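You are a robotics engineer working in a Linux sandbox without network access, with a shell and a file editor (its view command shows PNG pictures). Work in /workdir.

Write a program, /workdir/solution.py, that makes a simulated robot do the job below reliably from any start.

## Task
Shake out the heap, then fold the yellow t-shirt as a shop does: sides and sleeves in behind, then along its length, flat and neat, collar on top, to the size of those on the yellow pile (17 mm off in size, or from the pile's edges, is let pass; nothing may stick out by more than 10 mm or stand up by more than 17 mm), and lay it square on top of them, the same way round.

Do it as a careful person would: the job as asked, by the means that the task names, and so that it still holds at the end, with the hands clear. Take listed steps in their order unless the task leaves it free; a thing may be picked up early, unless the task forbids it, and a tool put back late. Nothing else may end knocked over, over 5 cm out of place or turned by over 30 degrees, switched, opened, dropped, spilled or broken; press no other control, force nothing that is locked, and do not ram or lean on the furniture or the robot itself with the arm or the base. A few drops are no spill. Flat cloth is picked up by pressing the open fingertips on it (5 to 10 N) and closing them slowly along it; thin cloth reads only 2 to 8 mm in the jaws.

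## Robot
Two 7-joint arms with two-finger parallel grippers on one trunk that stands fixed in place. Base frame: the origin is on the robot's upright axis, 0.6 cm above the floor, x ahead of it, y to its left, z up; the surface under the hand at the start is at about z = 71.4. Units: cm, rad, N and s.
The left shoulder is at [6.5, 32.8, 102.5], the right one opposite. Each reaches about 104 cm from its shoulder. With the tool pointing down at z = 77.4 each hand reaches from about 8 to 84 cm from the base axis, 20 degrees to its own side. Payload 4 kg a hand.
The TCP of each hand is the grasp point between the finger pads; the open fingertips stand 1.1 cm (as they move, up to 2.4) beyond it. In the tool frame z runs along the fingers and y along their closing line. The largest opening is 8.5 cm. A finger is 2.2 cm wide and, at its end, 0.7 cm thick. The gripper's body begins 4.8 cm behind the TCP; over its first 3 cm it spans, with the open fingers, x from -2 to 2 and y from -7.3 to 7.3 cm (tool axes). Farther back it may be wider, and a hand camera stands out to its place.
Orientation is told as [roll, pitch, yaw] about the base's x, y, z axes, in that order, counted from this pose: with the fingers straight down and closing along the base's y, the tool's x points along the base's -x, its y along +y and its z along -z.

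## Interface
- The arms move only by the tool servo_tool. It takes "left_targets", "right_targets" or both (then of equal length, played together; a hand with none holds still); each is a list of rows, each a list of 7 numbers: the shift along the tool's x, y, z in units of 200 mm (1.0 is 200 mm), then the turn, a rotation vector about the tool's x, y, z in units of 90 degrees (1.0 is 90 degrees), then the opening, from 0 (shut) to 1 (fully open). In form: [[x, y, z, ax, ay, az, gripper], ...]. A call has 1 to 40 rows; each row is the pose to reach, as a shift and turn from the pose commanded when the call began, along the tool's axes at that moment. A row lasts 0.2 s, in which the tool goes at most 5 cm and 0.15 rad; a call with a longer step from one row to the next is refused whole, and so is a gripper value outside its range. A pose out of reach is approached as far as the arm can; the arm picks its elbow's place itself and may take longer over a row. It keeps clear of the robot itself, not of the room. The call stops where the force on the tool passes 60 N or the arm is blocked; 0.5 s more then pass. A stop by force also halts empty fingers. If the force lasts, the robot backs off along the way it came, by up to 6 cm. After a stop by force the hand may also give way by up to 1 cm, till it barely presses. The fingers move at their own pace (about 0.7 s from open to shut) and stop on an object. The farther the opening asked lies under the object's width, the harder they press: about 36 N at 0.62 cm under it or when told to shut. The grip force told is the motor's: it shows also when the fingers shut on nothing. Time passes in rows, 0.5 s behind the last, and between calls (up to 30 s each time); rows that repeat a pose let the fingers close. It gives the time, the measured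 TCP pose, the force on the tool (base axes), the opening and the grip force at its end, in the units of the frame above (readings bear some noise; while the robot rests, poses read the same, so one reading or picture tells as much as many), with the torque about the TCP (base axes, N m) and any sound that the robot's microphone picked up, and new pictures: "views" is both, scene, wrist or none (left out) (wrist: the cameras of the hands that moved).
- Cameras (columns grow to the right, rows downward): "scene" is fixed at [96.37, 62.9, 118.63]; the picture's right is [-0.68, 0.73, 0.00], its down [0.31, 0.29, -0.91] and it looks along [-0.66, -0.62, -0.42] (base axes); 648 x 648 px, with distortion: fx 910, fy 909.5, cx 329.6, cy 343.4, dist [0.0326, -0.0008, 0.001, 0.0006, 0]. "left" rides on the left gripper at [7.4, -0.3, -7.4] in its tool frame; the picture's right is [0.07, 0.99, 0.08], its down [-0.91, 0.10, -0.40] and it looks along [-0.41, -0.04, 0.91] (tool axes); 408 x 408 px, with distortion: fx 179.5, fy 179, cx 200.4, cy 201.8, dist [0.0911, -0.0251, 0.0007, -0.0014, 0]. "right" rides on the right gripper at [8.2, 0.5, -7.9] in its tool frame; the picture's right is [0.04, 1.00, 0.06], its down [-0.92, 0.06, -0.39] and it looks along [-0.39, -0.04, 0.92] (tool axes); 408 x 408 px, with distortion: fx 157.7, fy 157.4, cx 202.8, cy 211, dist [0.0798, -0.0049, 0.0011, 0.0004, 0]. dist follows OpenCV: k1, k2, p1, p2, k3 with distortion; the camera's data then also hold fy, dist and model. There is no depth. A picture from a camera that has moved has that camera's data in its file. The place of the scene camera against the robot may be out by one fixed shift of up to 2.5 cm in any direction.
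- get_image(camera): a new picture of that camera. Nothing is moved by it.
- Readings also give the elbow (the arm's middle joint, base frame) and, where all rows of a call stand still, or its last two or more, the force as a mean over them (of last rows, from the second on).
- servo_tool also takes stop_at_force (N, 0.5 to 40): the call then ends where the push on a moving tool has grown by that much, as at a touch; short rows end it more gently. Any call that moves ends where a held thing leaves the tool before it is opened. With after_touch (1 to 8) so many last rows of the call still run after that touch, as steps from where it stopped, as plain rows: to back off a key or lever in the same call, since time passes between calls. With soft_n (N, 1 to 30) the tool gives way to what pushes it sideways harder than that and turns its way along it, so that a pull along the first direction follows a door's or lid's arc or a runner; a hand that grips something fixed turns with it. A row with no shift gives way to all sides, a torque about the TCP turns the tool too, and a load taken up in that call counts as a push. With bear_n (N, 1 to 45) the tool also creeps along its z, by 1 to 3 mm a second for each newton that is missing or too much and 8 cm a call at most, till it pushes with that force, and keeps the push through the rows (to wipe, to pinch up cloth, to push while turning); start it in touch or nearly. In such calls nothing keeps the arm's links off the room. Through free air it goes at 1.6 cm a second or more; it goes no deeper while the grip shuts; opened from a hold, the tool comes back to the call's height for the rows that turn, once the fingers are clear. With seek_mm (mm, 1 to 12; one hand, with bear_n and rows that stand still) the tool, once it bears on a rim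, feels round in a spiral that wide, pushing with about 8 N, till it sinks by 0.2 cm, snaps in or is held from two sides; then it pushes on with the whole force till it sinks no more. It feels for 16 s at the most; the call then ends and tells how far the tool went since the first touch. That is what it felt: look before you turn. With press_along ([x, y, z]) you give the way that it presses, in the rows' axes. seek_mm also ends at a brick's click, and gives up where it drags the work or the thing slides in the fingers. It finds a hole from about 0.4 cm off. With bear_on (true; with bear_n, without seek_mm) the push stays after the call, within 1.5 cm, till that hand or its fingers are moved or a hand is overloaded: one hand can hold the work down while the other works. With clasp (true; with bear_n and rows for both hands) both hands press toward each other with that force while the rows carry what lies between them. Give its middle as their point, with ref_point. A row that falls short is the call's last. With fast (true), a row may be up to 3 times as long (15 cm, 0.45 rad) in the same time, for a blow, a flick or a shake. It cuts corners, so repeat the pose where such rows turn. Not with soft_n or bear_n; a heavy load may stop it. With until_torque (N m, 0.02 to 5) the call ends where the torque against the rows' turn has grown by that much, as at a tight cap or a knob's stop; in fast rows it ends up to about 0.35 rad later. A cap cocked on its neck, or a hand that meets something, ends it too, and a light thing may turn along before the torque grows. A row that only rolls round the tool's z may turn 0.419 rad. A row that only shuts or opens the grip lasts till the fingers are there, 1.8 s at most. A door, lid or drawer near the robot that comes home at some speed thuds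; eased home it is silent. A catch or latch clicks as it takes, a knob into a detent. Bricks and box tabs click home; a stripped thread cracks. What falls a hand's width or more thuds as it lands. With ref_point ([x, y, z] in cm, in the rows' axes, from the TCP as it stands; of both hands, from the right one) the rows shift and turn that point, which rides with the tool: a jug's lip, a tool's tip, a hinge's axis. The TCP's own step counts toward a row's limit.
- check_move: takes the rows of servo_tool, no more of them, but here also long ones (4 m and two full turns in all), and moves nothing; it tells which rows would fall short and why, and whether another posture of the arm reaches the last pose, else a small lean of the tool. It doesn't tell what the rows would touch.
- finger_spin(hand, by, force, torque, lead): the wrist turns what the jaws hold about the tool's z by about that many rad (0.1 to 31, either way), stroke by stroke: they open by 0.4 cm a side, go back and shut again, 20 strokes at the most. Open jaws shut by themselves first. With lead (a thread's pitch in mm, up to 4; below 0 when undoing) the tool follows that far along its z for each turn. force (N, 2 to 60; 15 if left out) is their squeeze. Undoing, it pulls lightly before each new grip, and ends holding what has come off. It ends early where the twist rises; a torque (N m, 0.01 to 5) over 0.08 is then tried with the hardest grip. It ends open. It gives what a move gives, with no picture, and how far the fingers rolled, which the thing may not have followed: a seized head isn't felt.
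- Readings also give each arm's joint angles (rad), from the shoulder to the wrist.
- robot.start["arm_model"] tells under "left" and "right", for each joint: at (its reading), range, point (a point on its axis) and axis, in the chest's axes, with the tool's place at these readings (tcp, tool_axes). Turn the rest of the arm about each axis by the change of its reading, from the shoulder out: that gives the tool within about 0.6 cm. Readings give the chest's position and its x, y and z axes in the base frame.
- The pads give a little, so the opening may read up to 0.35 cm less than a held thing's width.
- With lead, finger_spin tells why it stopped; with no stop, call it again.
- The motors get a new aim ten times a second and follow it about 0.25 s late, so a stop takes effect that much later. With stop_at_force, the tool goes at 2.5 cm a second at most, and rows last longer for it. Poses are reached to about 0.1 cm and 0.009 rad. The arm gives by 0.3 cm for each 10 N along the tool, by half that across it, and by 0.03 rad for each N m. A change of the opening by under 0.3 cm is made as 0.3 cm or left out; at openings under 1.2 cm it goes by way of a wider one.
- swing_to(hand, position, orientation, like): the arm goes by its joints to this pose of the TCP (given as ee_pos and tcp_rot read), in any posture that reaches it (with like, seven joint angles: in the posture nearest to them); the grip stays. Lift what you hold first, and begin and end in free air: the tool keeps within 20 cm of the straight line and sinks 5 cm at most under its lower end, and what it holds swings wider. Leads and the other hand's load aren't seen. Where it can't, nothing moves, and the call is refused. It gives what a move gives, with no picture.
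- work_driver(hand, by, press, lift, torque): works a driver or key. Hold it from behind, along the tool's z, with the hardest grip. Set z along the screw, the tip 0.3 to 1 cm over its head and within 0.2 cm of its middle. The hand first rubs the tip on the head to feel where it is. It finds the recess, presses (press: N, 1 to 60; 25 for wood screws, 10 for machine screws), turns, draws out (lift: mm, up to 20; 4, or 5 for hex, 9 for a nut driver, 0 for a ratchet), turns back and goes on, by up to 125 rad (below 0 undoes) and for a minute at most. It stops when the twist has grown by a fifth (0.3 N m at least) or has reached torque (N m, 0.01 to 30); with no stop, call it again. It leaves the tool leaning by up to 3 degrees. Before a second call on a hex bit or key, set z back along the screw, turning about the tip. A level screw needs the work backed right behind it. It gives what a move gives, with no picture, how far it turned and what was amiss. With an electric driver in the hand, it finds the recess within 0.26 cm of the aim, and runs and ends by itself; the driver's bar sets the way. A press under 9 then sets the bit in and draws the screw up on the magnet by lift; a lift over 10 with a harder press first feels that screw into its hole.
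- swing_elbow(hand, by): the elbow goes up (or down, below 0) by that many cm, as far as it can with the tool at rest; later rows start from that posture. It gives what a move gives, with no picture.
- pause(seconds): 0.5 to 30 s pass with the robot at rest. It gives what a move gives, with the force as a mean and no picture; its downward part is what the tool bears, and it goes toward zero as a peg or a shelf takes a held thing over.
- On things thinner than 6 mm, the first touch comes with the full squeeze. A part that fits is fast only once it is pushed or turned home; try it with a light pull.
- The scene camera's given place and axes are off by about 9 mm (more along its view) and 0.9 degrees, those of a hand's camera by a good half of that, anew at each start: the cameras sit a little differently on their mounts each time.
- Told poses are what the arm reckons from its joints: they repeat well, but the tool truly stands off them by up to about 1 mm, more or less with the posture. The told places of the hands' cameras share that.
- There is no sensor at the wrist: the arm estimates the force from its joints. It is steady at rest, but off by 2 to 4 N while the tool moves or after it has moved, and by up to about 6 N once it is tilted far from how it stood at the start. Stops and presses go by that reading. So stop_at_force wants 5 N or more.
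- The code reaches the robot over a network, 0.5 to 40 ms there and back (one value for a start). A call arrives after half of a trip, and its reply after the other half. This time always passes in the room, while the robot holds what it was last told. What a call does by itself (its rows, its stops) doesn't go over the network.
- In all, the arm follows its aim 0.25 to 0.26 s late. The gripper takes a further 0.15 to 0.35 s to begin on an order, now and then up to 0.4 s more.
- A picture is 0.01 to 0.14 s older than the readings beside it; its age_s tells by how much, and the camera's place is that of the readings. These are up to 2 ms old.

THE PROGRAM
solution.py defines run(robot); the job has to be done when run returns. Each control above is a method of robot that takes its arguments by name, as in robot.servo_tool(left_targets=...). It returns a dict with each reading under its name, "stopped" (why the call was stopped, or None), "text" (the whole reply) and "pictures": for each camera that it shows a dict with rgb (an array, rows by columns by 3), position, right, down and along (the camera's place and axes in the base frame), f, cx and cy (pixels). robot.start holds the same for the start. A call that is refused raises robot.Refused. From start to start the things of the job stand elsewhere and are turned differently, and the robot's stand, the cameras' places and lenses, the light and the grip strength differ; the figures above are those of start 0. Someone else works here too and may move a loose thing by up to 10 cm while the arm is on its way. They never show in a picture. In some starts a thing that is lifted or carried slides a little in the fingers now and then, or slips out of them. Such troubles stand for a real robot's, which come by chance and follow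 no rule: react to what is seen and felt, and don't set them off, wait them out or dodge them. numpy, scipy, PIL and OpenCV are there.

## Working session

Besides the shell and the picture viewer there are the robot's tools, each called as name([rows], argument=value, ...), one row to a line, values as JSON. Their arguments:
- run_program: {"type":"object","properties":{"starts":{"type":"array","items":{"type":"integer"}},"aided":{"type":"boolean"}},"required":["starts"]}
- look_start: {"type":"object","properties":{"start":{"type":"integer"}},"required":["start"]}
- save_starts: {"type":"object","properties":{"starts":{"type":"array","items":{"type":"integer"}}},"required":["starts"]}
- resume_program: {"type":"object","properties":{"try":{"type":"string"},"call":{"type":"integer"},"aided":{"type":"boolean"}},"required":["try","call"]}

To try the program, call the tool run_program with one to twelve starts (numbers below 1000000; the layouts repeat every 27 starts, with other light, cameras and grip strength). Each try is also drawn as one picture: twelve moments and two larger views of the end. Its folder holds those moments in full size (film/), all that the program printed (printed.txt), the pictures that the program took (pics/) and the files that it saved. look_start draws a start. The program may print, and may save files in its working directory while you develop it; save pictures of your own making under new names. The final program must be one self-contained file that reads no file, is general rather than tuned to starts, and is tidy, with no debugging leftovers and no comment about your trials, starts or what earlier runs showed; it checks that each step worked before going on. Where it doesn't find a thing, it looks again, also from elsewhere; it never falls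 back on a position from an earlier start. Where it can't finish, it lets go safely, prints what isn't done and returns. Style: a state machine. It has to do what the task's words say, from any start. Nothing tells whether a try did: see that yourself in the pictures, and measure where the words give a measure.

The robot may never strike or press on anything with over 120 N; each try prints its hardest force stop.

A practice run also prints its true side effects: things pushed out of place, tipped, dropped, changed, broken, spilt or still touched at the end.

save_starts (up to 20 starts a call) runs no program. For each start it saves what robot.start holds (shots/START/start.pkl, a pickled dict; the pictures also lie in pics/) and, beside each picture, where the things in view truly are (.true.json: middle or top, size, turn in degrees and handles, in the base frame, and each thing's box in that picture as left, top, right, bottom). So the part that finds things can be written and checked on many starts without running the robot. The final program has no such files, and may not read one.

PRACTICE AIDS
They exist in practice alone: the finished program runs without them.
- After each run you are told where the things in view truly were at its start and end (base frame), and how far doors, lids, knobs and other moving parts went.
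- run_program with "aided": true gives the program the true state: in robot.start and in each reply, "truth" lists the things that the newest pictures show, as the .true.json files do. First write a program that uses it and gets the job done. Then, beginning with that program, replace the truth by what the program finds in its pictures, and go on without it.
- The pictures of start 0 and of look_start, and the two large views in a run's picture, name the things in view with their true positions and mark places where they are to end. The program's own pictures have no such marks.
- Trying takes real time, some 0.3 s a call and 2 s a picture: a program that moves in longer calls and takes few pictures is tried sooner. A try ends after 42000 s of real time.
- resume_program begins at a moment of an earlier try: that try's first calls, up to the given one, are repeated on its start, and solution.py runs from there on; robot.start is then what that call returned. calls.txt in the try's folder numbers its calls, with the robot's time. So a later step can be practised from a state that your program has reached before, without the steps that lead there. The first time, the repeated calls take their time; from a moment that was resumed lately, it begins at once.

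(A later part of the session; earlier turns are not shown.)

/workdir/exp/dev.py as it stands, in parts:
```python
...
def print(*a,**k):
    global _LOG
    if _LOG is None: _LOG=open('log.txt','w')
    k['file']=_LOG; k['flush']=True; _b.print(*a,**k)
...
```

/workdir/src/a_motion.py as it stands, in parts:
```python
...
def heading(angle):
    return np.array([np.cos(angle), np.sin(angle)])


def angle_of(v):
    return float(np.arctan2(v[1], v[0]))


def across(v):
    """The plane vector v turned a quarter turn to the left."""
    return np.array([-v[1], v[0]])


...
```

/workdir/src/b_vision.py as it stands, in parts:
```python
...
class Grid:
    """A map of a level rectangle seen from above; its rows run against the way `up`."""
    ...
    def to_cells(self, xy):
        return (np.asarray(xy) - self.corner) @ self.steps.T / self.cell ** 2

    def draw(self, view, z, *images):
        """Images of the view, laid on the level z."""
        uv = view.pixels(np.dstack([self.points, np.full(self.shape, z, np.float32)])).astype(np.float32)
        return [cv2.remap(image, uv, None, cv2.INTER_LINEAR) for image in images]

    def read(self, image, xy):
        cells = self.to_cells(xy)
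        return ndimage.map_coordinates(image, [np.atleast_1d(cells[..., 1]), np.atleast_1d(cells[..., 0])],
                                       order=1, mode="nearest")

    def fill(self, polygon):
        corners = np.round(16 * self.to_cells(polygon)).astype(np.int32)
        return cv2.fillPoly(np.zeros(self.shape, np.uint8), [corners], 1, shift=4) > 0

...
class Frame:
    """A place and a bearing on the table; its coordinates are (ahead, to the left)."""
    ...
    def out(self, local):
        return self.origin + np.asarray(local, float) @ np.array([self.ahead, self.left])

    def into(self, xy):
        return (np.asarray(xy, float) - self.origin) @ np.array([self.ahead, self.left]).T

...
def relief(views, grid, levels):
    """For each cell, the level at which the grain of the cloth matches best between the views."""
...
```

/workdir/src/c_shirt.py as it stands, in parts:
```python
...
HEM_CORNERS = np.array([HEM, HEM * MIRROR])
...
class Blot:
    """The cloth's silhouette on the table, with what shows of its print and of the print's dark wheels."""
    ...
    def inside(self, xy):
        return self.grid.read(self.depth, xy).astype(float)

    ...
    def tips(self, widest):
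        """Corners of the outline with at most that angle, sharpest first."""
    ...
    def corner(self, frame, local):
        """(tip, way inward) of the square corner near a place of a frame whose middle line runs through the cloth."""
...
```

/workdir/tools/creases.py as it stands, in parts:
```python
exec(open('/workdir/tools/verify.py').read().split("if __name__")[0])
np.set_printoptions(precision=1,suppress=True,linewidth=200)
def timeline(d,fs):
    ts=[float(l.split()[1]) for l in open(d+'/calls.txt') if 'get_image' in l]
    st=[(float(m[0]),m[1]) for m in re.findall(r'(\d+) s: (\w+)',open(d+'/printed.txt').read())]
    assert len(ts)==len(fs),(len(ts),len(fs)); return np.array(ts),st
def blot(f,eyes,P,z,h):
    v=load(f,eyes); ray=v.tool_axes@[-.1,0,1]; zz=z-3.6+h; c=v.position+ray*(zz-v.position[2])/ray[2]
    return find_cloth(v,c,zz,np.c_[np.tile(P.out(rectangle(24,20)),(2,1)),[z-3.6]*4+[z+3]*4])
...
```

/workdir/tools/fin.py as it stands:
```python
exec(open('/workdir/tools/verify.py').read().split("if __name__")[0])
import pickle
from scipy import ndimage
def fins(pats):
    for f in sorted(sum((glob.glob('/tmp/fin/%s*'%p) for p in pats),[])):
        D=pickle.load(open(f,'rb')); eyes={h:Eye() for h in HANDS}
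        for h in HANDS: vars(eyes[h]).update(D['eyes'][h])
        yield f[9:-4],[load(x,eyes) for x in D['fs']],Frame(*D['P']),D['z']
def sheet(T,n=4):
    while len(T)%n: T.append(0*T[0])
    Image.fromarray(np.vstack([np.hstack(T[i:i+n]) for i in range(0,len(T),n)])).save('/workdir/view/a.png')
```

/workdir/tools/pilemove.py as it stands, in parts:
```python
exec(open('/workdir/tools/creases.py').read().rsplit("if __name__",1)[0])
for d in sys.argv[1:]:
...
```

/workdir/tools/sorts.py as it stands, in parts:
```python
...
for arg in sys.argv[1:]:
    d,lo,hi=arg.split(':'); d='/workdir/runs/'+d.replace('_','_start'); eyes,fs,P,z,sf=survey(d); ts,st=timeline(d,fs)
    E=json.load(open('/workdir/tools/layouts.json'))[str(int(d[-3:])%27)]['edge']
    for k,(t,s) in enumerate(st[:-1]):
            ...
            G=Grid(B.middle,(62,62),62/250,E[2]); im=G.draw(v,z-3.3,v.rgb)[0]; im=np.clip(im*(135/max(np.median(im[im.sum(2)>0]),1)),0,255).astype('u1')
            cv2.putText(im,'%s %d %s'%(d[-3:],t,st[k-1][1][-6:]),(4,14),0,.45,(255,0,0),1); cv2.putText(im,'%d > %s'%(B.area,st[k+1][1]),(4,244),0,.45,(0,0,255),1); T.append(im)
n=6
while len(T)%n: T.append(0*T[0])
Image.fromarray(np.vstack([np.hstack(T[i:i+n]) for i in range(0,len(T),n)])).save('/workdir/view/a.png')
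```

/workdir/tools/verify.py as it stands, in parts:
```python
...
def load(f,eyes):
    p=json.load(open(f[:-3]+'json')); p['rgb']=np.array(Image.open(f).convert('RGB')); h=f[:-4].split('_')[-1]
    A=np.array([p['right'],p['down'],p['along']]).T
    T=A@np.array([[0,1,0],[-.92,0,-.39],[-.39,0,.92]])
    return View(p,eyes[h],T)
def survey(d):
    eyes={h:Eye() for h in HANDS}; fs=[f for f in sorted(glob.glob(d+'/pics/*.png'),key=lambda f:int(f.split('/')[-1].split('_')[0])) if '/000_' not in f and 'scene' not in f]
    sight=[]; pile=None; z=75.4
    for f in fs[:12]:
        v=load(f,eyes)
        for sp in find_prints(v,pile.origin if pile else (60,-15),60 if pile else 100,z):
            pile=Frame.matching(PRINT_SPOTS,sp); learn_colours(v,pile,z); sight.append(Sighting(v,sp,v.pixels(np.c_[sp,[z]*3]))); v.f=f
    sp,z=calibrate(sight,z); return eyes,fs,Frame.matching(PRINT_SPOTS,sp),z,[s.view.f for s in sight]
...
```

```bash
cd /workdir && cat src/n_hands.py; sed -n 60,200p src/c_shirt.py
```

```text
# ---------------------------------------------------------------- handling cloth

# Where the inner fingertip comes down, the way from there into the cloth, the opening,
# how much the closing direction matters, and how thick the cloth lies there.
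Grip = namedtuple("Grip", "xy inward gap strict thick")

# Where a held point goes and how high over the table, how far the cloth has been turned
# by then, how far it has been turned over (0.5 while it hangs), and how the fingers lean.
Stop = namedtuple("Stop", "xy height turn over lean", defaults=(0.0, 0.5, (0.0, 0.0)))

LEANS = [np.arange(*limits)
         for limits in ((0, 0.24, 0.05), (0.25, 0.69, 0.05), (0.7, 1.06, 0.05), (-0.25, -0.64, -0.05))]
MOST_TURN = 2.7
FLAT_THICKNESS = 0.13    # of the unfolded shirt under a fingertip
APPROACH = 7.0           # the height from which two hands come down to a pinch


class Hands(Bench):
    """Plans and plays pinches, and the ways that the pinched cloth is carried."""

    def body_height(self, hand, p):
        middles, radii = self.arm[hand].balls(p)
        return (middles[2:12, 2] - radii[2:12]).min() - self.z

    def crowding(self, hand, p, height):
        """How far the hand's body reaches into other things, if these are that high."""
        middles, radii = (part[2:12] for part in self.arm[hand].balls(p))
        over = np.maximum(middles[:, 2] - self.z - height, 0)
        aside = np.maximum(self.off_things(middles[:, :2]), 0)
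        return max(0.0, (radii - np.hypot(over, aside)).max())

    def pinches(self, hand, grip, floor=0.0):
        """(cost, open pose, shut pose) of the ways to take a grip, cheapest first.

        Leaning fingers meet the cloth with their lower corners, so these are what is aimed.
        """
        arm, found = self.arm[hand], []
        bearing = arm.bearing(grip.xy)
        for off, side in product(np.radians(np.arange(-75, 76, 15)), (1, -1)):
            closing = heading(angle_of(grip.inward) + off)
            turn = wrap(angle_of(closing) + side * np.pi / 2 - bearing)
            for leans in LEANS if abs(turn) < MOST_TURN else ():
                for lean in leans:
                    tilt = lean * heading(bearing + turn) + grip.thick / grip.gap * closing
                    xy = grip.xy - closing * grip.gap / 2 + np.sin(lean) * heading(bearing + turn)
                    p = pose(xy, self.z + floor + np.sin(abs(lean)), bearing + turn, tilt, grip.gap)
                    if arm.reaches(p) and arm.reaches(changed(p, 3)):
                        p = set_down(p, self.z + floor)
                        found.append((grip.strict * off ** 2 + lean ** 2 + 0.02 * turn ** 2,
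                                      p, changed(p, gap=0.0, shift=closing * grip.gap / 2)))
                        break
        if not floor:
            found = [(cost + 0.03 * self.crowding(hand, p, 10.0), p, shut) for cost, p, shut in found
                     if self.off_things(fingertips(p)[:, :2]).min() > 0.3 and self.table.edge.into(p[:2])[0] > 0.3
                     and self.crowding(hand, p, 4.6) < 0.3 and self.body_height(hand, p) > 0]
        return sorted(found, key=lambda f: f[0])

    def holding(self, hand, stop, yaw, lean):
        """A pose in reach that holds cloth at the stop, or None."""
        arm = self.arm[hand]
        if abs(yaw - arm.bearing(stop.xy)) > MOST_TURN:
            return None
        p = arm.leaning(pose(stop.xy, self.z + stop.height, yaw, lean + stop.lean), 1.6)
        if p is None or not arm.reaches(p):
            return None
        p = changed(set_down(changed(p, gap=1.5), p[Z]), gap=0.0)
        return p if self.body_height(hand, p) > min(stop.height - 1.0, 5.0) else None

    def dodging(self, hand, stop, beside, spread):
        """The lean that takes a wrist away from the other arm, whose hand is at the stop beside."""
        shoulder = self.arm[other(hand)].shoulder[:2]
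        line = Frame(shoulder, angle_of(beside.xy - shoulder))
        along, aside = line.into(stop.xy) - line.into(beside.xy)
        if along > 0:
            return unit(beside.xy - stop.xy) * np.clip(0.035 * (spread - np.hypot(along, aside)), 0, 0.7)
        lean = np.clip(0.035 * (spread - SIDE[hand] * aside), 0, 0.9)
        return lean * unit(-SIDE[hand] * line.left - along / 15 * heading(self.arm[hand].bearing(stop.xy)))

    def carries(self, hand, pinches, course, dodges, toward, most):
        """(cost, poses, balls) of the best ways to carry a pinch along the course.

        As far as it can, the hand turns and leans with the cloth between its pads, so that this is
        bent but not wrung; `toward` points from the held edge into the cloth.
        """
        cloth, trials = Frame((0, 0), angle_of(toward)), []
        for cost, p, shut in pinches:
            closing, lean = unit(cloth.into((shut - p)[:2])), cloth.into(p[LEAN_X:GAP])
            twist, slant = -2 * angle_of(closing), angle_of(closing) + lean @ across(closing)
            for turned, leant in product((1, 0.7, 0.35, 0) if abs(twist) > 0.6 else (1,), (1.4, 1, 0.5, 0)):
                if (leant > 1 and abs(slant) < 1.35) or (leant and turned < 0.7):
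                    continue
                hanging = np.sign(slant) * leant * np.clip(abs(slant) - 0.3, 0, 0.9)
                wrung = 0.25 * (twist * (1 - turned)) ** 2 + 0.4 * (slant - hanging) ** 2
                trials.append((cost + wrung + 0.03 * (twist * turned) ** 2, p, shut,
                               twist * turned, min(leant, 1) * lean, hanging))
        found = []
        for cost, p, shut, twist, lying, hanging in sorted(trials, key=lambda t: t[0]):
            path, beyond = [p, shut], np.sin(p[LEAN_X:GAP] @ heading(p[YAW]))
            for stop, dodge in zip(course, dodges):
                flat, yaw = 1 - 2 * stop.over, p[YAW] + stop.turn + stop.over * twist
                lean = lying * (flat, abs(flat)) + (0, (1 - abs(flat)) * hanging)
                lean = Frame((0, 0), cloth.angle + stop.turn).out(lean)
                lean += unit(dodge) * max(0, unit(dodge) @ (dodge - lean))
                path.append(self.holding(hand, stop._replace(xy=stop.xy + beyond * heading(yaw)), yaw, lean))
                if path[-1] is None:
                    break
            else:
                halfway = [(a + b) / 2 for a, b in zip(path[1:], path[2:])]
                over = self.raised(hand, p, self.z + APPROACH)
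                found.append((cost, path, [self.arm[hand].balls(q) for q in path + halfway + [over]]))
                if len(found) == most:
                    break
        return found

    def plan(self, grips, courses, toward, hands=None):
        """The poses, from the pinch on, of the hands that best take these grips along their courses; or None."""
        orders = [hands] if hands else list(permutations(HANDS, len(grips)))
        pinches = {(h, k): self.pinches(h, grips[k]) for order in orders for k, h in enumerate(order)}
        for spread in (20, 27, 34, 42) if len(grips) > 1 else (0,):
            options = []
            for order in orders:
                ways = []
                for k, h in enumerate(order):
                    leans = [self.dodging(h, *stops, spread) for stops in zip(courses[k], courses[-1 - k])]
                    ways.append(self.carries(h, pinches[h, k], courses[k], leans, toward, 70 if spread else 1))
                far = sum(np.linalg.norm(g.xy - self.arm[h].shoulder[:2]) for g, h in zip(grips, order))
                options += [(sum(w[0] for w in choice) + 0.002 * far, order, choice) for choice in product(*ways)]
            for cost, order, choice in sorted(options, key=lambda o: o[0]):
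                if not spread or all(room_between(*balls) > 1.5 for balls in zip(choice[0][2], choice[1][2])):
                    print('PLAN %.2f' % cost, spread, *[(h, w[1][0][:6], w[1][:5][-1][3:6], w[1][-1][3:6]) for h, w in zip(order, choice)])  #DEV
                    self.cost = cost, spread  #DEV
                    return {h: w[1] for h, w in zip(order, choice)}
        return None

    def grip_at(self, tip, inward, bite, strict=0.6, thick=FLAT_THICKNESS, giving_way=None):
        """A grip on a corner or edge; deeper in, or along the way given, where other things leave no room."""
        gap = bite + 1.2
        for moved in np.arange(0.0, 6.0, 0.5):
            xy = tip + bite * inward + moved * (inward if giving_way is None else giving_way)
            if self.off_things(xy - (gap + 0.7) * inward)[0] > 1.0 \
                    and self.table.edge.into(xy - gap / 2 * inward)[0] > 0.5:
                break
        return Grip(xy, inward, gap, strict, thick)

    def pinch(self, paths, thick=FLAT_THICKNESS, park=True):
        """Takes the cloth at the start of each path; a hand that feels too little tries again farther in."""
        idle = {h: self.parked(h, self.centre) for h in HANDS if park and h not in paths}
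        self.travel({**idle, **{h: path[0] for h, path in paths.items()}}, APPROACH if len(paths) > 1 else SAFE)
        ways = {h: unit((path[1] - path[0])[:2]) for h, path in paths.items()}
        missing = list(paths)
        for deeper in (0.0, 0.7, 1.5):
            self.nip({h: changed(paths[h][0], gap=paths[h][0][GAP] + deeper, shift=deeper / 2 * ways[h])
                      for h in missing}, ways)
            snap(self)  #DEV
            missing = [h for h in paths if self.opening(h) < (0.125 + 0.42 * thick if deeper < 1 else 0.1)]
            if not missing:
                return
            print('MISSED', missing)  #DEV
            self.let_go(*missing, gap=2.0)
            self.go({h: changed(self.at[h], 2.0) for h in missing})
        raise Trouble("a pinch took no cloth")

    def nip(self, poses, ways):
        """Presses the open fingertips on the cloth, and shuts the outer finger along it against the inner one."""
        above, shutting = {}, {}
        for h, p in poses.items():
            along = tool_frame(p)[1][:, 2]
            above[h] = changed(p, 0.2 - 0.6 * along[2], shift=-0.6 * along[:2])
        self.carry({h: changed(p, 3.0) for h, p in above.items()}, {"step": 1.1, **above}, empty=True)
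        self.play({h: [p] * 5 for h, p in above.items()}, bear_n=8)
        for h, p in poses.items():
            sink = np.clip(self.at[h][Z] - p[Z] - 0.05, 0, 0.2)
            shutting[h] = [changed(self.at[h], -sink, gap * p[GAP], moved * p[GAP] * ways[h])
                           for gap, moved in ((0.8, 0.0), (0.6, 0.12), (0.45, 0.27), (0.33, 0.4), (0.0, 0.4))]
            shutting[h].append(changed(shutting[h][-1], 1.0))
        self.play(shutting)

    def holds(self, hand):
        return self.at[hand][GAP] == 0 and self.opening(hand) > 0.06

    def carry(self, *stations, step=4.6, empty=False):
        """Goes through the stations, and checks that the hands got there with what they hold."""
        arrived = self.go(*stations, step=step)
        if not empty and not all(self.holds(h) for h in HANDS if h in stations[-1]):
            raise Trouble("the cloth slipped out of a hand")
        off = max(np.linalg.norm(self.at[h][:3] - stations[-1][h][:3]) for h in HANDS if h in stations[-1])
        if not arrived and off > 1.5:
            raise Trouble("a hand didn't get to its place")

    def follow(self, paths, first=0, last=None, step=4.6):
        """Carries the pinched cloth through these stops of its course."""
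        stations = [dict(zip(paths, poses)) for poses in zip(*paths.values())][2:]
        self.carry(*stations[first:last], step=step)
        snap(self)  #DEV

    def let_go(self, *hands, gap=4.5):
        self.play({h: [changed(self.at[h], gap=gap)] for h in hands})

    def wipe_off(self, ways, length=2.0, gap=2.5):
        """Opens a little and strokes the pinched cloth flat, each hand along its way."""
        self.let_go(*ways, gap=gap)
        ends = {h: self.raised(h, changed(self.at[h], shift=length * way), self.at[h][Z]) for h, way in ways.items()}
        self.go({"step": 1.0, **ends}, {"step": 2.0, **{h: self.raised(h, p, p[Z] + 4) for h, p in ends.items()}})
        snap(self)  #DEV

    def carrying(self, hand, xy, height, yaw=None, lean=(0.0, 0.0)):
        """A pose in reach that holds cloth high over a place."""
        arm = self.arm[hand]
        bearing = arm.bearing(xy)
        turn = 0.0 if yaw is None else np.clip(yaw - bearing, -2.5, 2.5)
        p = arm.leaning(pose(xy, self.z + height, bearing + turn, lean), 1.6)
        if p is None:
            raise Trouble("a place is out of reach")
        return p

    def carrying_pair(self, frame, width, height, yaws):
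        """Poses that hold cloth left and right of a frame, with the wrists spread as far as the arms need."""
        for spread in np.arange(0.0, 0.81, 0.05):
            poses = {h: self.carrying(h, frame.out((0, SIDE[h] * width / 2)), height, yaws[h],
                                      -SIDE[h] * spread * frame.left) for h in HANDS}
            if self.clearance(poses) > 2.5:
                return poses
        raise Trouble("the arms are in each other's way")

    def shake(self, *hands, by=9.0):
        """Two quick strokes down and up, unless a joint would have to swing far for them."""
        ends = [[self.arm[h].joints(changed(self.at[h], dz)) for dz in (-1, -by)] for h in hands]
        if all(a is not None and b is not None and np.abs(a - b)[::2].max() < 0.5 for a, b in ends):
            self.play({h: [changed(self.at[h], dz) for dz in (-by, 0, -by, 0, 0)] for h in hands}, fast=True)
        else: print('NOSHAKE', ends)  #DEV

    def excess(self, frame, length, width):
        """How far the cloth reaches beyond a rectangle round the frame's origin."""
        return float((np.abs(frame.into(self.outline)) - (length / 2, width / 2)).max())

    def wings(self, frame):
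        """How far the cloth reaches from the frame's middle line on its narrower side."""
        y = frame.into(self.outline)[:, 1]
        return min(y.max(), -y.min())

    def inward(self, xy):
        """The way from a point of the outline into the cloth."""
        near = self.mask & (np.linalg.norm(self.grid.points - xy.astype(np.float32), axis=2) < 3.5)
        return unit(self.grid.middle(near) - xy)

    def tips(self, widest):
        """Corners of the outline with at most that angle, sharpest first."""
        disc = cv2.getStructuringElement(cv2.MORPH_ELLIPSE, (int(7 / self.grid.cell) | 1,) * 2).astype(np.float32)
        cover = cv2.filter2D(self.mask.astype(np.float32), -1, disc / disc.sum())
        angles = 2 * np.pi * self.grid.read(cover, self.outline)
        found = []
        for xy in self.outline[np.argsort(angles)][:np.count_nonzero(angles < widest)]:
            if all(np.linalg.norm(xy - tip) > 5 for tip in found):
                found.append(xy)
        return found

    def bend(self, a, b):
        """How far the outline strays from the straight line between two of its points."""
        return np.abs(self.inside(np.linspace(a, b, 30)[3:-2])).max()

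    def farthest(self, way, near, within):
        """The point of the outline near a place that lies farthest along a way."""
        off = np.linalg.norm(self.outline - near, axis=1)
        points = self.outline[off <= max(within, off.min())]
        return points[np.argmax(points @ way)]

    def as_flat(self):
        """The frame of the flat shirt that fits best."""
        frames = [self.fit(RIM, Frame(self.middle - 22 * heading(a), a)) for a in np.radians(np.arange(0, 360, 30))]
        return max(frames, key=lambda f: self.agreement(RIM, f))

    def hem(self):
        """(agreement, frame) of the best place for the shirt's lower part."""
        frames = [self.as_flat()] if self.area > 1250 else []
        for a, b in permutations(self.tips(2.4), 2):
            frame = Frame((a + b) / 2, angle_of(a - b) - np.pi / 2)
            if 26 < np.linalg.norm(a - b) < 36 and abs(self.inside(frame.origin)[0]) < 2.5 \
                    and self.inside(frame.out((6, 0)))[0] > 3:
                frames.append(self.fit(LOWER_RIM, frame))
        return max([(0.0, None)] + [(self.agreement(LOWER_RIM, f, 1.3), f) for f in frames], key=lambda f: f[0])

    def corner(self, frame, local):
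        """(tip, way inward) of the square corner near a place of a frame whose middle line runs through the cloth."""
        outward = unit(np.sign(local - frame.into(self.middle) * [1, 0]) @ np.array([frame.ahead, frame.left]))
        near = frame.out(local)
        points = self.outline[np.argsort(np.linalg.norm(self.outline - near, axis=1))[:int(7 / self.grid.cell)]]
        reach = points @ outward
        tip = points[reach > reach.max() - 0.5].mean(0)
        return tip + (reach.max() - tip @ outward) * outward, -outward

    def box(self, angle):
        """(frame on the middle, length, width) of a nearly rectangular silhouette that lies about that way."""
        for _ in range(3):
            frame = Frame(self.middle, angle)
            x, y = frame.into(self.outline).T
            flank = np.abs(x) < 0.32 * np.ptp(x)
            left, right = (np.polyfit(x[flank & side], y[flank & side], 1) for side in (y > 0, y < 0))
            slope, offset = (left + right) / 2
            angle += np.arctan(slope)
        return Frame(frame.out(((x.min() + x.max()) / 2, offset)), angle), np.ptp(x), left[1] - right[1]
```

```bash
cd /workdir && cat > /tmp/st.py <<'EOF'
import glob,re,collections
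ab=dict(pick_up='P',pick_up_by_sleeve='S',lift_by_tips='t',lift_by_hem='h',fold_first_side='1',fold_second_side='2',fold_length='3',check='C',take_back='<',recover='!',finish='.',change_corners='c')
for d in sorted(glob.glob('runs/02[3-9]_*')+glob.glob('runs/03*')):
    try: s=open(d+'/log.txt').read()
    except: s=open(d+'/printed.txt').read()
    st=re.findall(r'(\d+) s: (\w+)',s)
    if st: print(d[5:8],d[14:],''.join(ab.get(n,'') for t,n in st),end=' | ')
EOF
python3 /tmp/st.py; ls /tmp/*.py; cat > tools/tseq.py <<'EOF'
# tseq.py RUN_START:t0:t1 : all wrist pictures in a span of robot time
exec(open('/workdir/tools/creases.py').read().rsplit("if __name__",1)[0])
T=[]
for arg in sys.argv[1:]:
    d,lo,hi=arg.split(':'); d='/workdir/runs/'+d.replace('_','_start'); eyes,fs,P,z,sf=survey(d); ts,st=timeline(d,fs)
    E=json.load(open('/workdir/tools/layouts.json'))[str(int(d[-3:])%27)]['edge']
    for f,t in zip(fs,ts):
        if int(lo)<=t<=int(hi):
            v=load(f,eyes); B=blot(f,eyes,P,z,.3)
            if B is None: continue
            G=Grid(B.middle,(56,56),56/300,E[2]); im=G.draw(v,z-3.3,v.rgb)[0]; im=np.clip(im*(135/max(np.median(im[im.sum(2)>0]),1)),0,255).astype('u1')
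            cv2.putText(im,'%s %d %s'%(d[-3:],t,[n for a,n in st if a<=t-.6][-1]),(4,14),0,.45,(255,0,0),1); T.append(im)
n=5
while len(T)%n: T.append(0*T[0])
Image.fromarray(np.vstack([np.hstack(T[i:i+n]) for i in range(0,len(T),n)])).save('/workdir/view/a.png')
EOF
python3 tools/tseq.py 031_191:495:580 031_191:732:823 031_191:1239:1330 031_204:252:344; sed -i 's/^n=5/n=int(os.environ.get("N",5))/; s/^T=\[\]/import os; T=[]/' tools/tseq.py; N=6 python3 tools/tseq.py 031_191:495:580 031_191:732:823 031_191:1239:1330 031_204:252:344
```

```text
029 162 Pth123C. | 029 163 Ph123C. | 029 164 Pth123C. | 029 165 PPth123C. | 029 166 PPhch123C<!Pthhch123C. | 029 167 Phch123C. | 029 168 Ph1!PtthhchhhhhPh1!PhhhhPth123C. | 029 169 Pthhch123C. | 029 170 Ph123C<!Pthch123C. | 029 171 Ph123C. | 029 172 Pth123C. | 029 173 PhPhhPh123C. | 030 174 Phhch123C<!Pthch123C<!Pth123C<!Pthhch123C. | 030 175 PthhPh123C. | 030 176 PtPhchPhhch123C. | 030 177 PPPh123C. | 030 178 Phhch123C. | 030 179 Pth123C. | 030 180 P!Pthhch123C. | 030 181 Pthhchhtth123C. | 030 182 PPthhP!hPhhch123C. | 030 183 Ph123C. | 030 184 Pttth123C. | 030 185 PPPtthhch123C. | 031 186 Phch123C. | 031 187 Pthch123C. | 031 188 PPhhch!Ph123C<!Phchh123C<!PPthhch123C. | 031 189 PthPhh123C. | 031 191 PPPPthStthSttPPPhchSPPPPtthhch123C<!PPPthhch123C. | 031 194 Ph123!Pth123C<!PPhtth123C<!Phhchhh123!Pth1!Pth12!Phhc!hhhhhPP. | 031 196 PPtth123C. | 031 201 Phhchh123C. | 031 204 PthSth123C. | 031 207 Phch123C<!Pth123C<!Ph123C<!Pth123C<!Pthch123C. | 031 209 Pth123C<!Ptthhch123C<!PhchPthch123C<!Pth123C. | 031 210 Pth123!Pth123C<!Pt!Ptth123C<!PhtPhtPPPhthtPhhhhhhhPP. | /tmp/col.py
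/tmp/d.py
/tmp/d2.py
/tmp/d5.py
/tmp/e.py
/tmp/e1.py
/tmp/e2.py
/tmp/e3.py
/tmp/e4.py
/tmp/e5.py
/tmp/f.py
/tmp/g.py
/tmp/h.py
/tmp/i2.py
/tmp/ink.py
/tmp/m5.py
/tmp/n.py
/tmp/ov.py
/tmp/pl.py
/tmp/pol.py
/tmp/pol2.py
/tmp/pol3.py
/tmp/st.py
/tmp/t.py
/tmp/v.py
/tmp/w.py
/tmp/wr.py
/tmp/x.py
```

View /workdir/view/a.png

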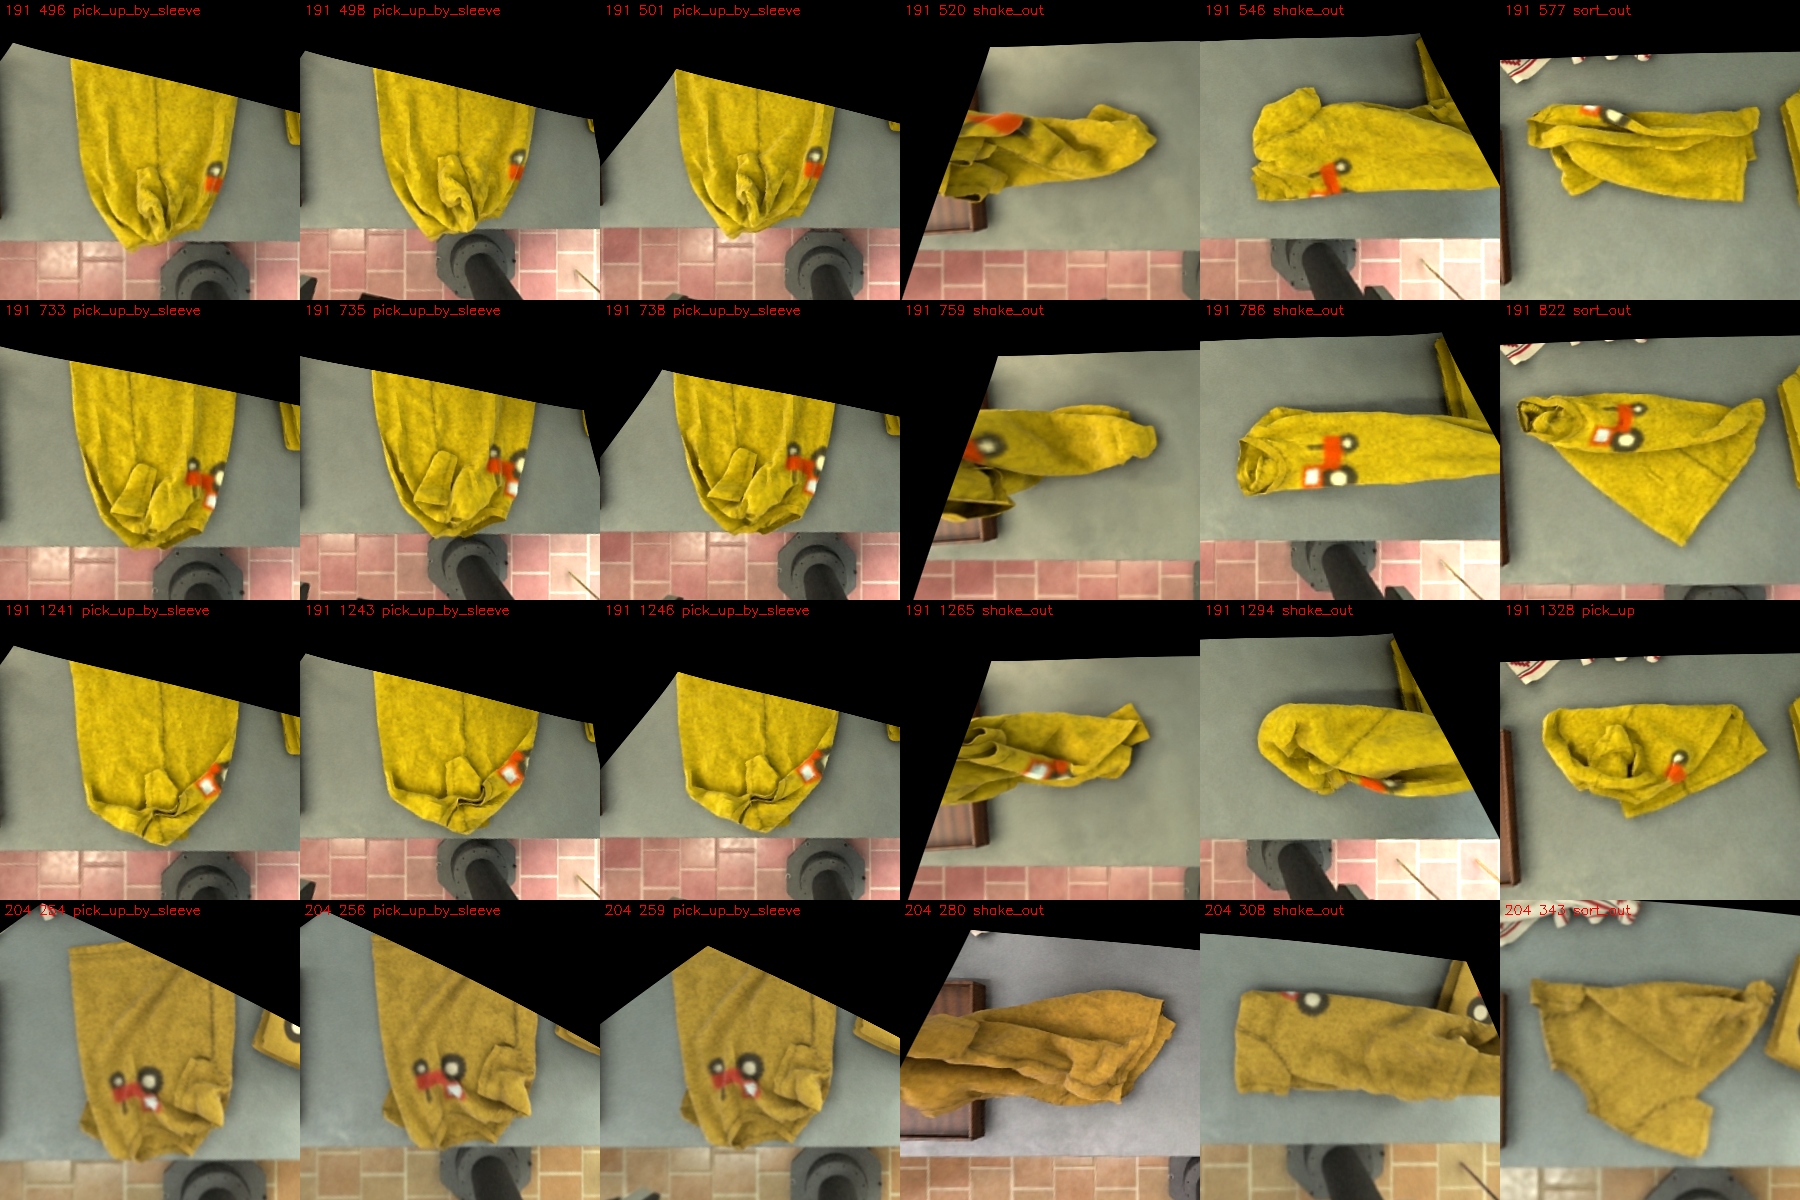

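```bash
cd /workdir && cat > /tmp/rl.py <<'EOF'
exec(open('/workdir/tools/creases.py').read().rsplit("if __name__",1)[0])
from scipy import ndimage
T=[]
for d in ('runs/031_start191','runs/031_start204'):
    eyes,fs,P,z,sf=survey(d); ts,st=timeline(d,fs); E=json.load(open('/workdir/tools/layouts.json'))[str(int(d[-3:])%27)]['edge']
    for t,s in st:
        if s!='pick_up_by_sleeve': continue
        i=np.searchsorted(ts,t+.6); B=blot(fs[i-1],eyes,P,z,.3); V=[load(f,eyes) for f in fs[i:i+3]]
        F=Frame(B.middle+19*heading(E[2]),E[2]+np.pi)
        for _ in range(3):
            (a,_),(b,_)=[B.corner(F,xy) for xy in HEM_CORNERS]; F=Frame((a+b)/2,angle_of(across(b-a)))
        G=Grid(F.out((31,0)),(16,28),.25,F.angle); z0=z-3.6
        H=relief(V,G,z0+np.arange(0,9,.1))-z0; H=ndimage.median_filter(H,7)*(B.inside(G.points)>2)
        xy=G.points.reshape(-1,2)[np.argmax(H)]; print(d[-3:],t,F.into(xy),H.max(),np.median(H[H>0]))
        G2=Grid(F.out((31,0)),(22,28),.25/4,F.angle)
        for v in V[1:]:
            im=G2.draw(v,z0+H.max()-.5,v.rgb)[0]; im=np.clip(im*(135/np.median(im[im.sum(2)>0])),0,255).astype('u1'); cv2.circle(im,tuple(G2.to_cells(xy).astype(int).tolist()),6,(0,0,255),2); T.append(im)
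        h=cv2.applyColorMap(np.clip(G.read(H,G2.points)*42,0,255).astype('u1'),cv2.COLORMAP_TURBO)[...,::-1].copy(); T.append(h)
Image.fromarray(np.vstack([np.hstack(T[i:i+3]) for i in range(0,len(T),3)])).save('/workdir/view/a.png')
EOF
python3 /tmp/rl.py; grep -a -l LUMP runs/*/log.txt runs/*/*/log.txt 2>/dev/null | head -30; ls runs/028_start* | head -20
```

```text
191 494.0 [34.   0.2] 6.299999999999997 2.0999999999999943
191 731.0 [33.5  1.5] 5.099999999999994 1.9000000000000057
191 1238.0 [33.8 -5.2] 4.599999999999994 1.5
204 251.0 [34.8  7.3] 3.9000000000000057 1.5999999999999943
runs/028_start142/log.txt
c003.pkl
c004.pkl
c007.pkl
c010.pkl
c013.pkl
c017.pkl
c023.pkl
c028.pkl
c036.pkl
c041.pkl
c055.pkl
c056.pkl
c061.pkl
c063.pkl
c066.pkl
c069.pkl
c072.pkl
c073.pkl
c078.pkl
c080.pkl
```

View /workdir/view/a.png

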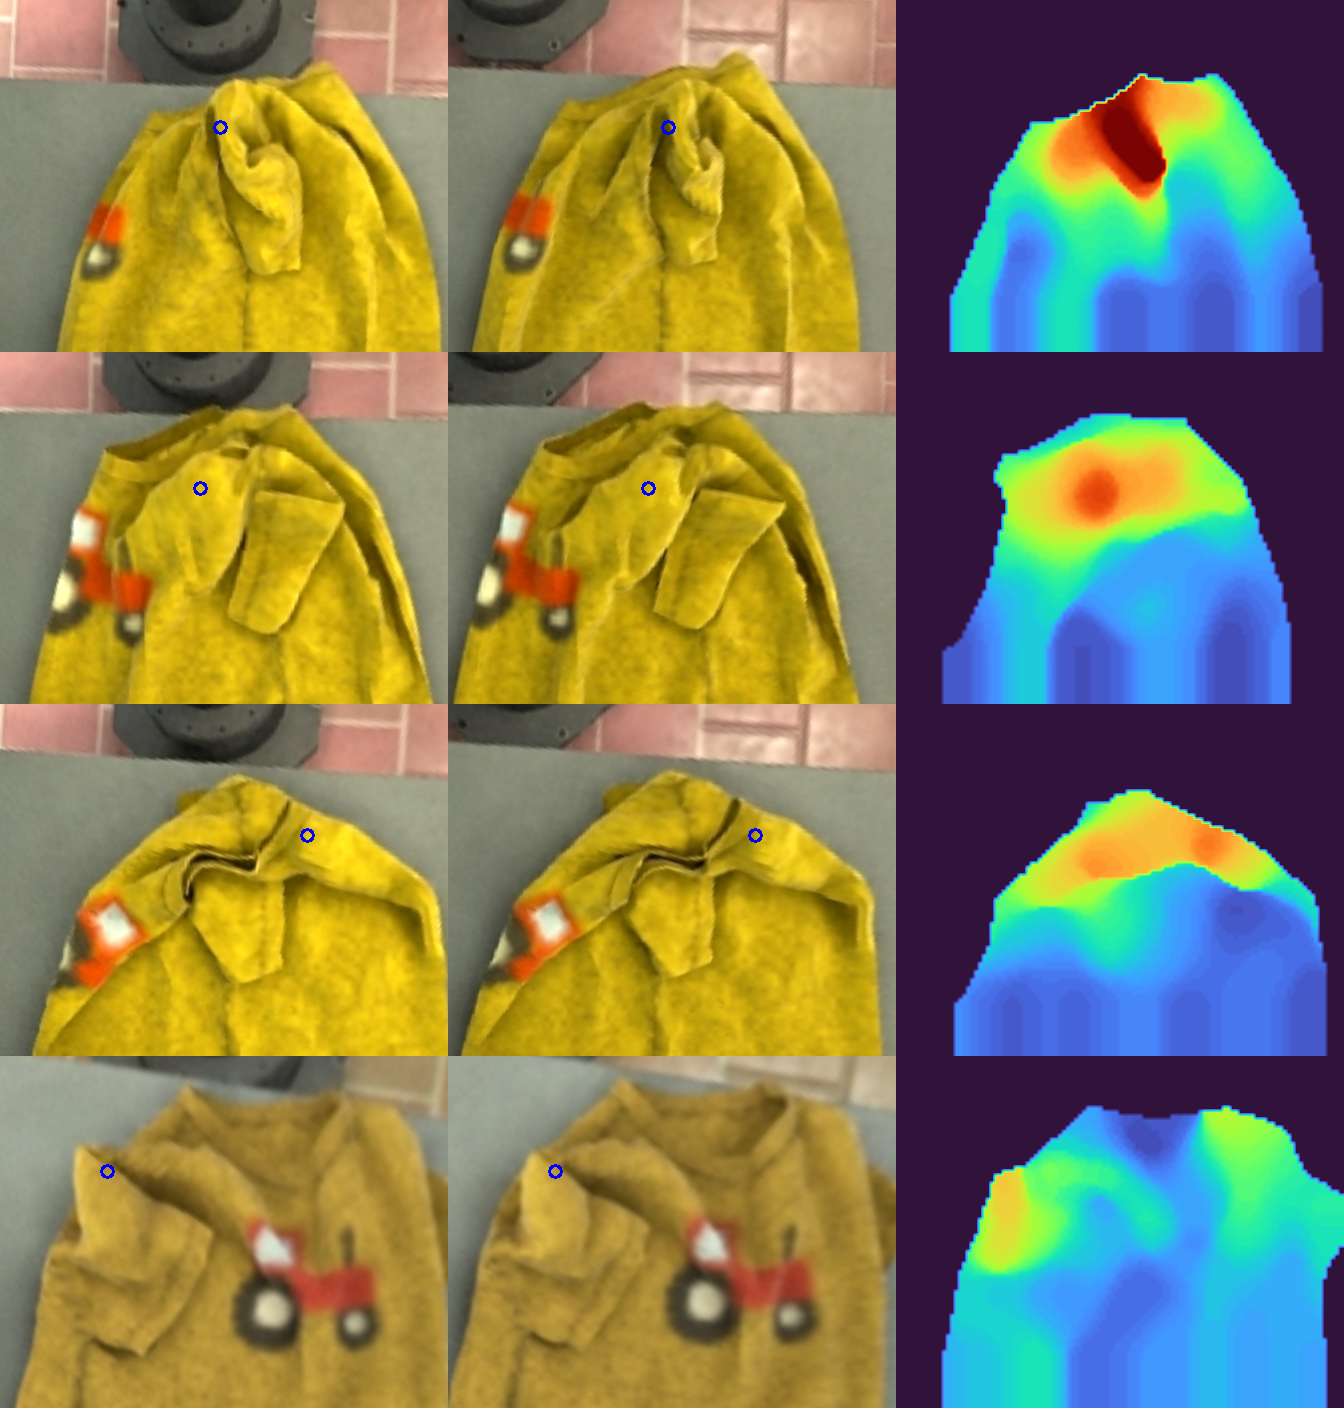

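```bash
cd /workdir && cat > /tmp/sp.py <<'EOF'
exec(open('/workdir/tools/creases.py').read().rsplit("if __name__",1)[0])
import pickle,os
os.makedirs('/tmp/spr',exist_ok=True)
ab=dict(pick_up='P',pick_up_by_sleeve='S',lift_by_tips='t',lift_by_hem='h',fold_first_side='1',recover='!',finish='.',change_corners='c')
for d in sys.argv[1:]:
    eyes,fs,P,z,sf=survey(d); ts,st=timeline(d,fs); E=json.load(open('/workdir/tools/layouts.json'))[str(int(d[-3:])%27)]['edge']
    for k,(t,s) in enumerate(st[:-1]):
        if s=='sort_out' and st[k-1][1]=='spread':
            f=fs[np.searchsorted(ts,t+.6)]; v=load(f,eyes); B=blot(f,eyes,P,z,.3)
            G=Grid(B.middle,(44,56),56/250,E[2]); im=G.draw(v,z-3.3,v.rgb)[0]; im=np.clip(im*(135/max(np.median(im[im.sum(2)>0]),1)),0,255).astype('u1')
            pickle.dump(dict(im=im,outline=B.outline,middle=B.middle,E=E,area=B.area,then=''.join(ab.get(n,'') for _,n in st[k:]).split('1')[0][:9]),open('/tmp/spr/%s_%04d.pkl'%(d[-3:],t),'wb'))
EOF
ls -d runs/029_start* runs/030_start* runs/031_start* | OMP_NUM_THREADS=1 xargs -P 2 -n 6 python3 /tmp/sp.py; cat > /tmp/sp2.py <<'EOF'
exec(open('/workdir/tools/fin.py').read())
T=[]; n=0
for f in sorted(glob.glob('/tmp/spr/*')):
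    D=pickle.load(open(f,'rb')); n+=1
    if not (D['area']<800 or D['then'][0]=='P'): continue
    g=Grid(D['middle'],(84,84),.2); m=g.fill(D['outline']); B=Blot(g,m,m,m); E=D['E']
    G=Grid(D['middle'],(44,56),56/250,E[2]); im=D['im'].copy()
    for tip in B.tips(2.5):
        cv2.circle(im,tuple(G.to_cells(tip).astype(int).tolist()),4,(0,0,255),1)
    cv2.putText(im,'%s %d %s'%(f[9:-4],D['area'],D['then']),(4,14),0,.45,(255,0,0),1); T.append(im)
print(n,len(T)); sheet(T,7)
EOF
python3 /tmp/sp2.py
```

```text
172 61
```

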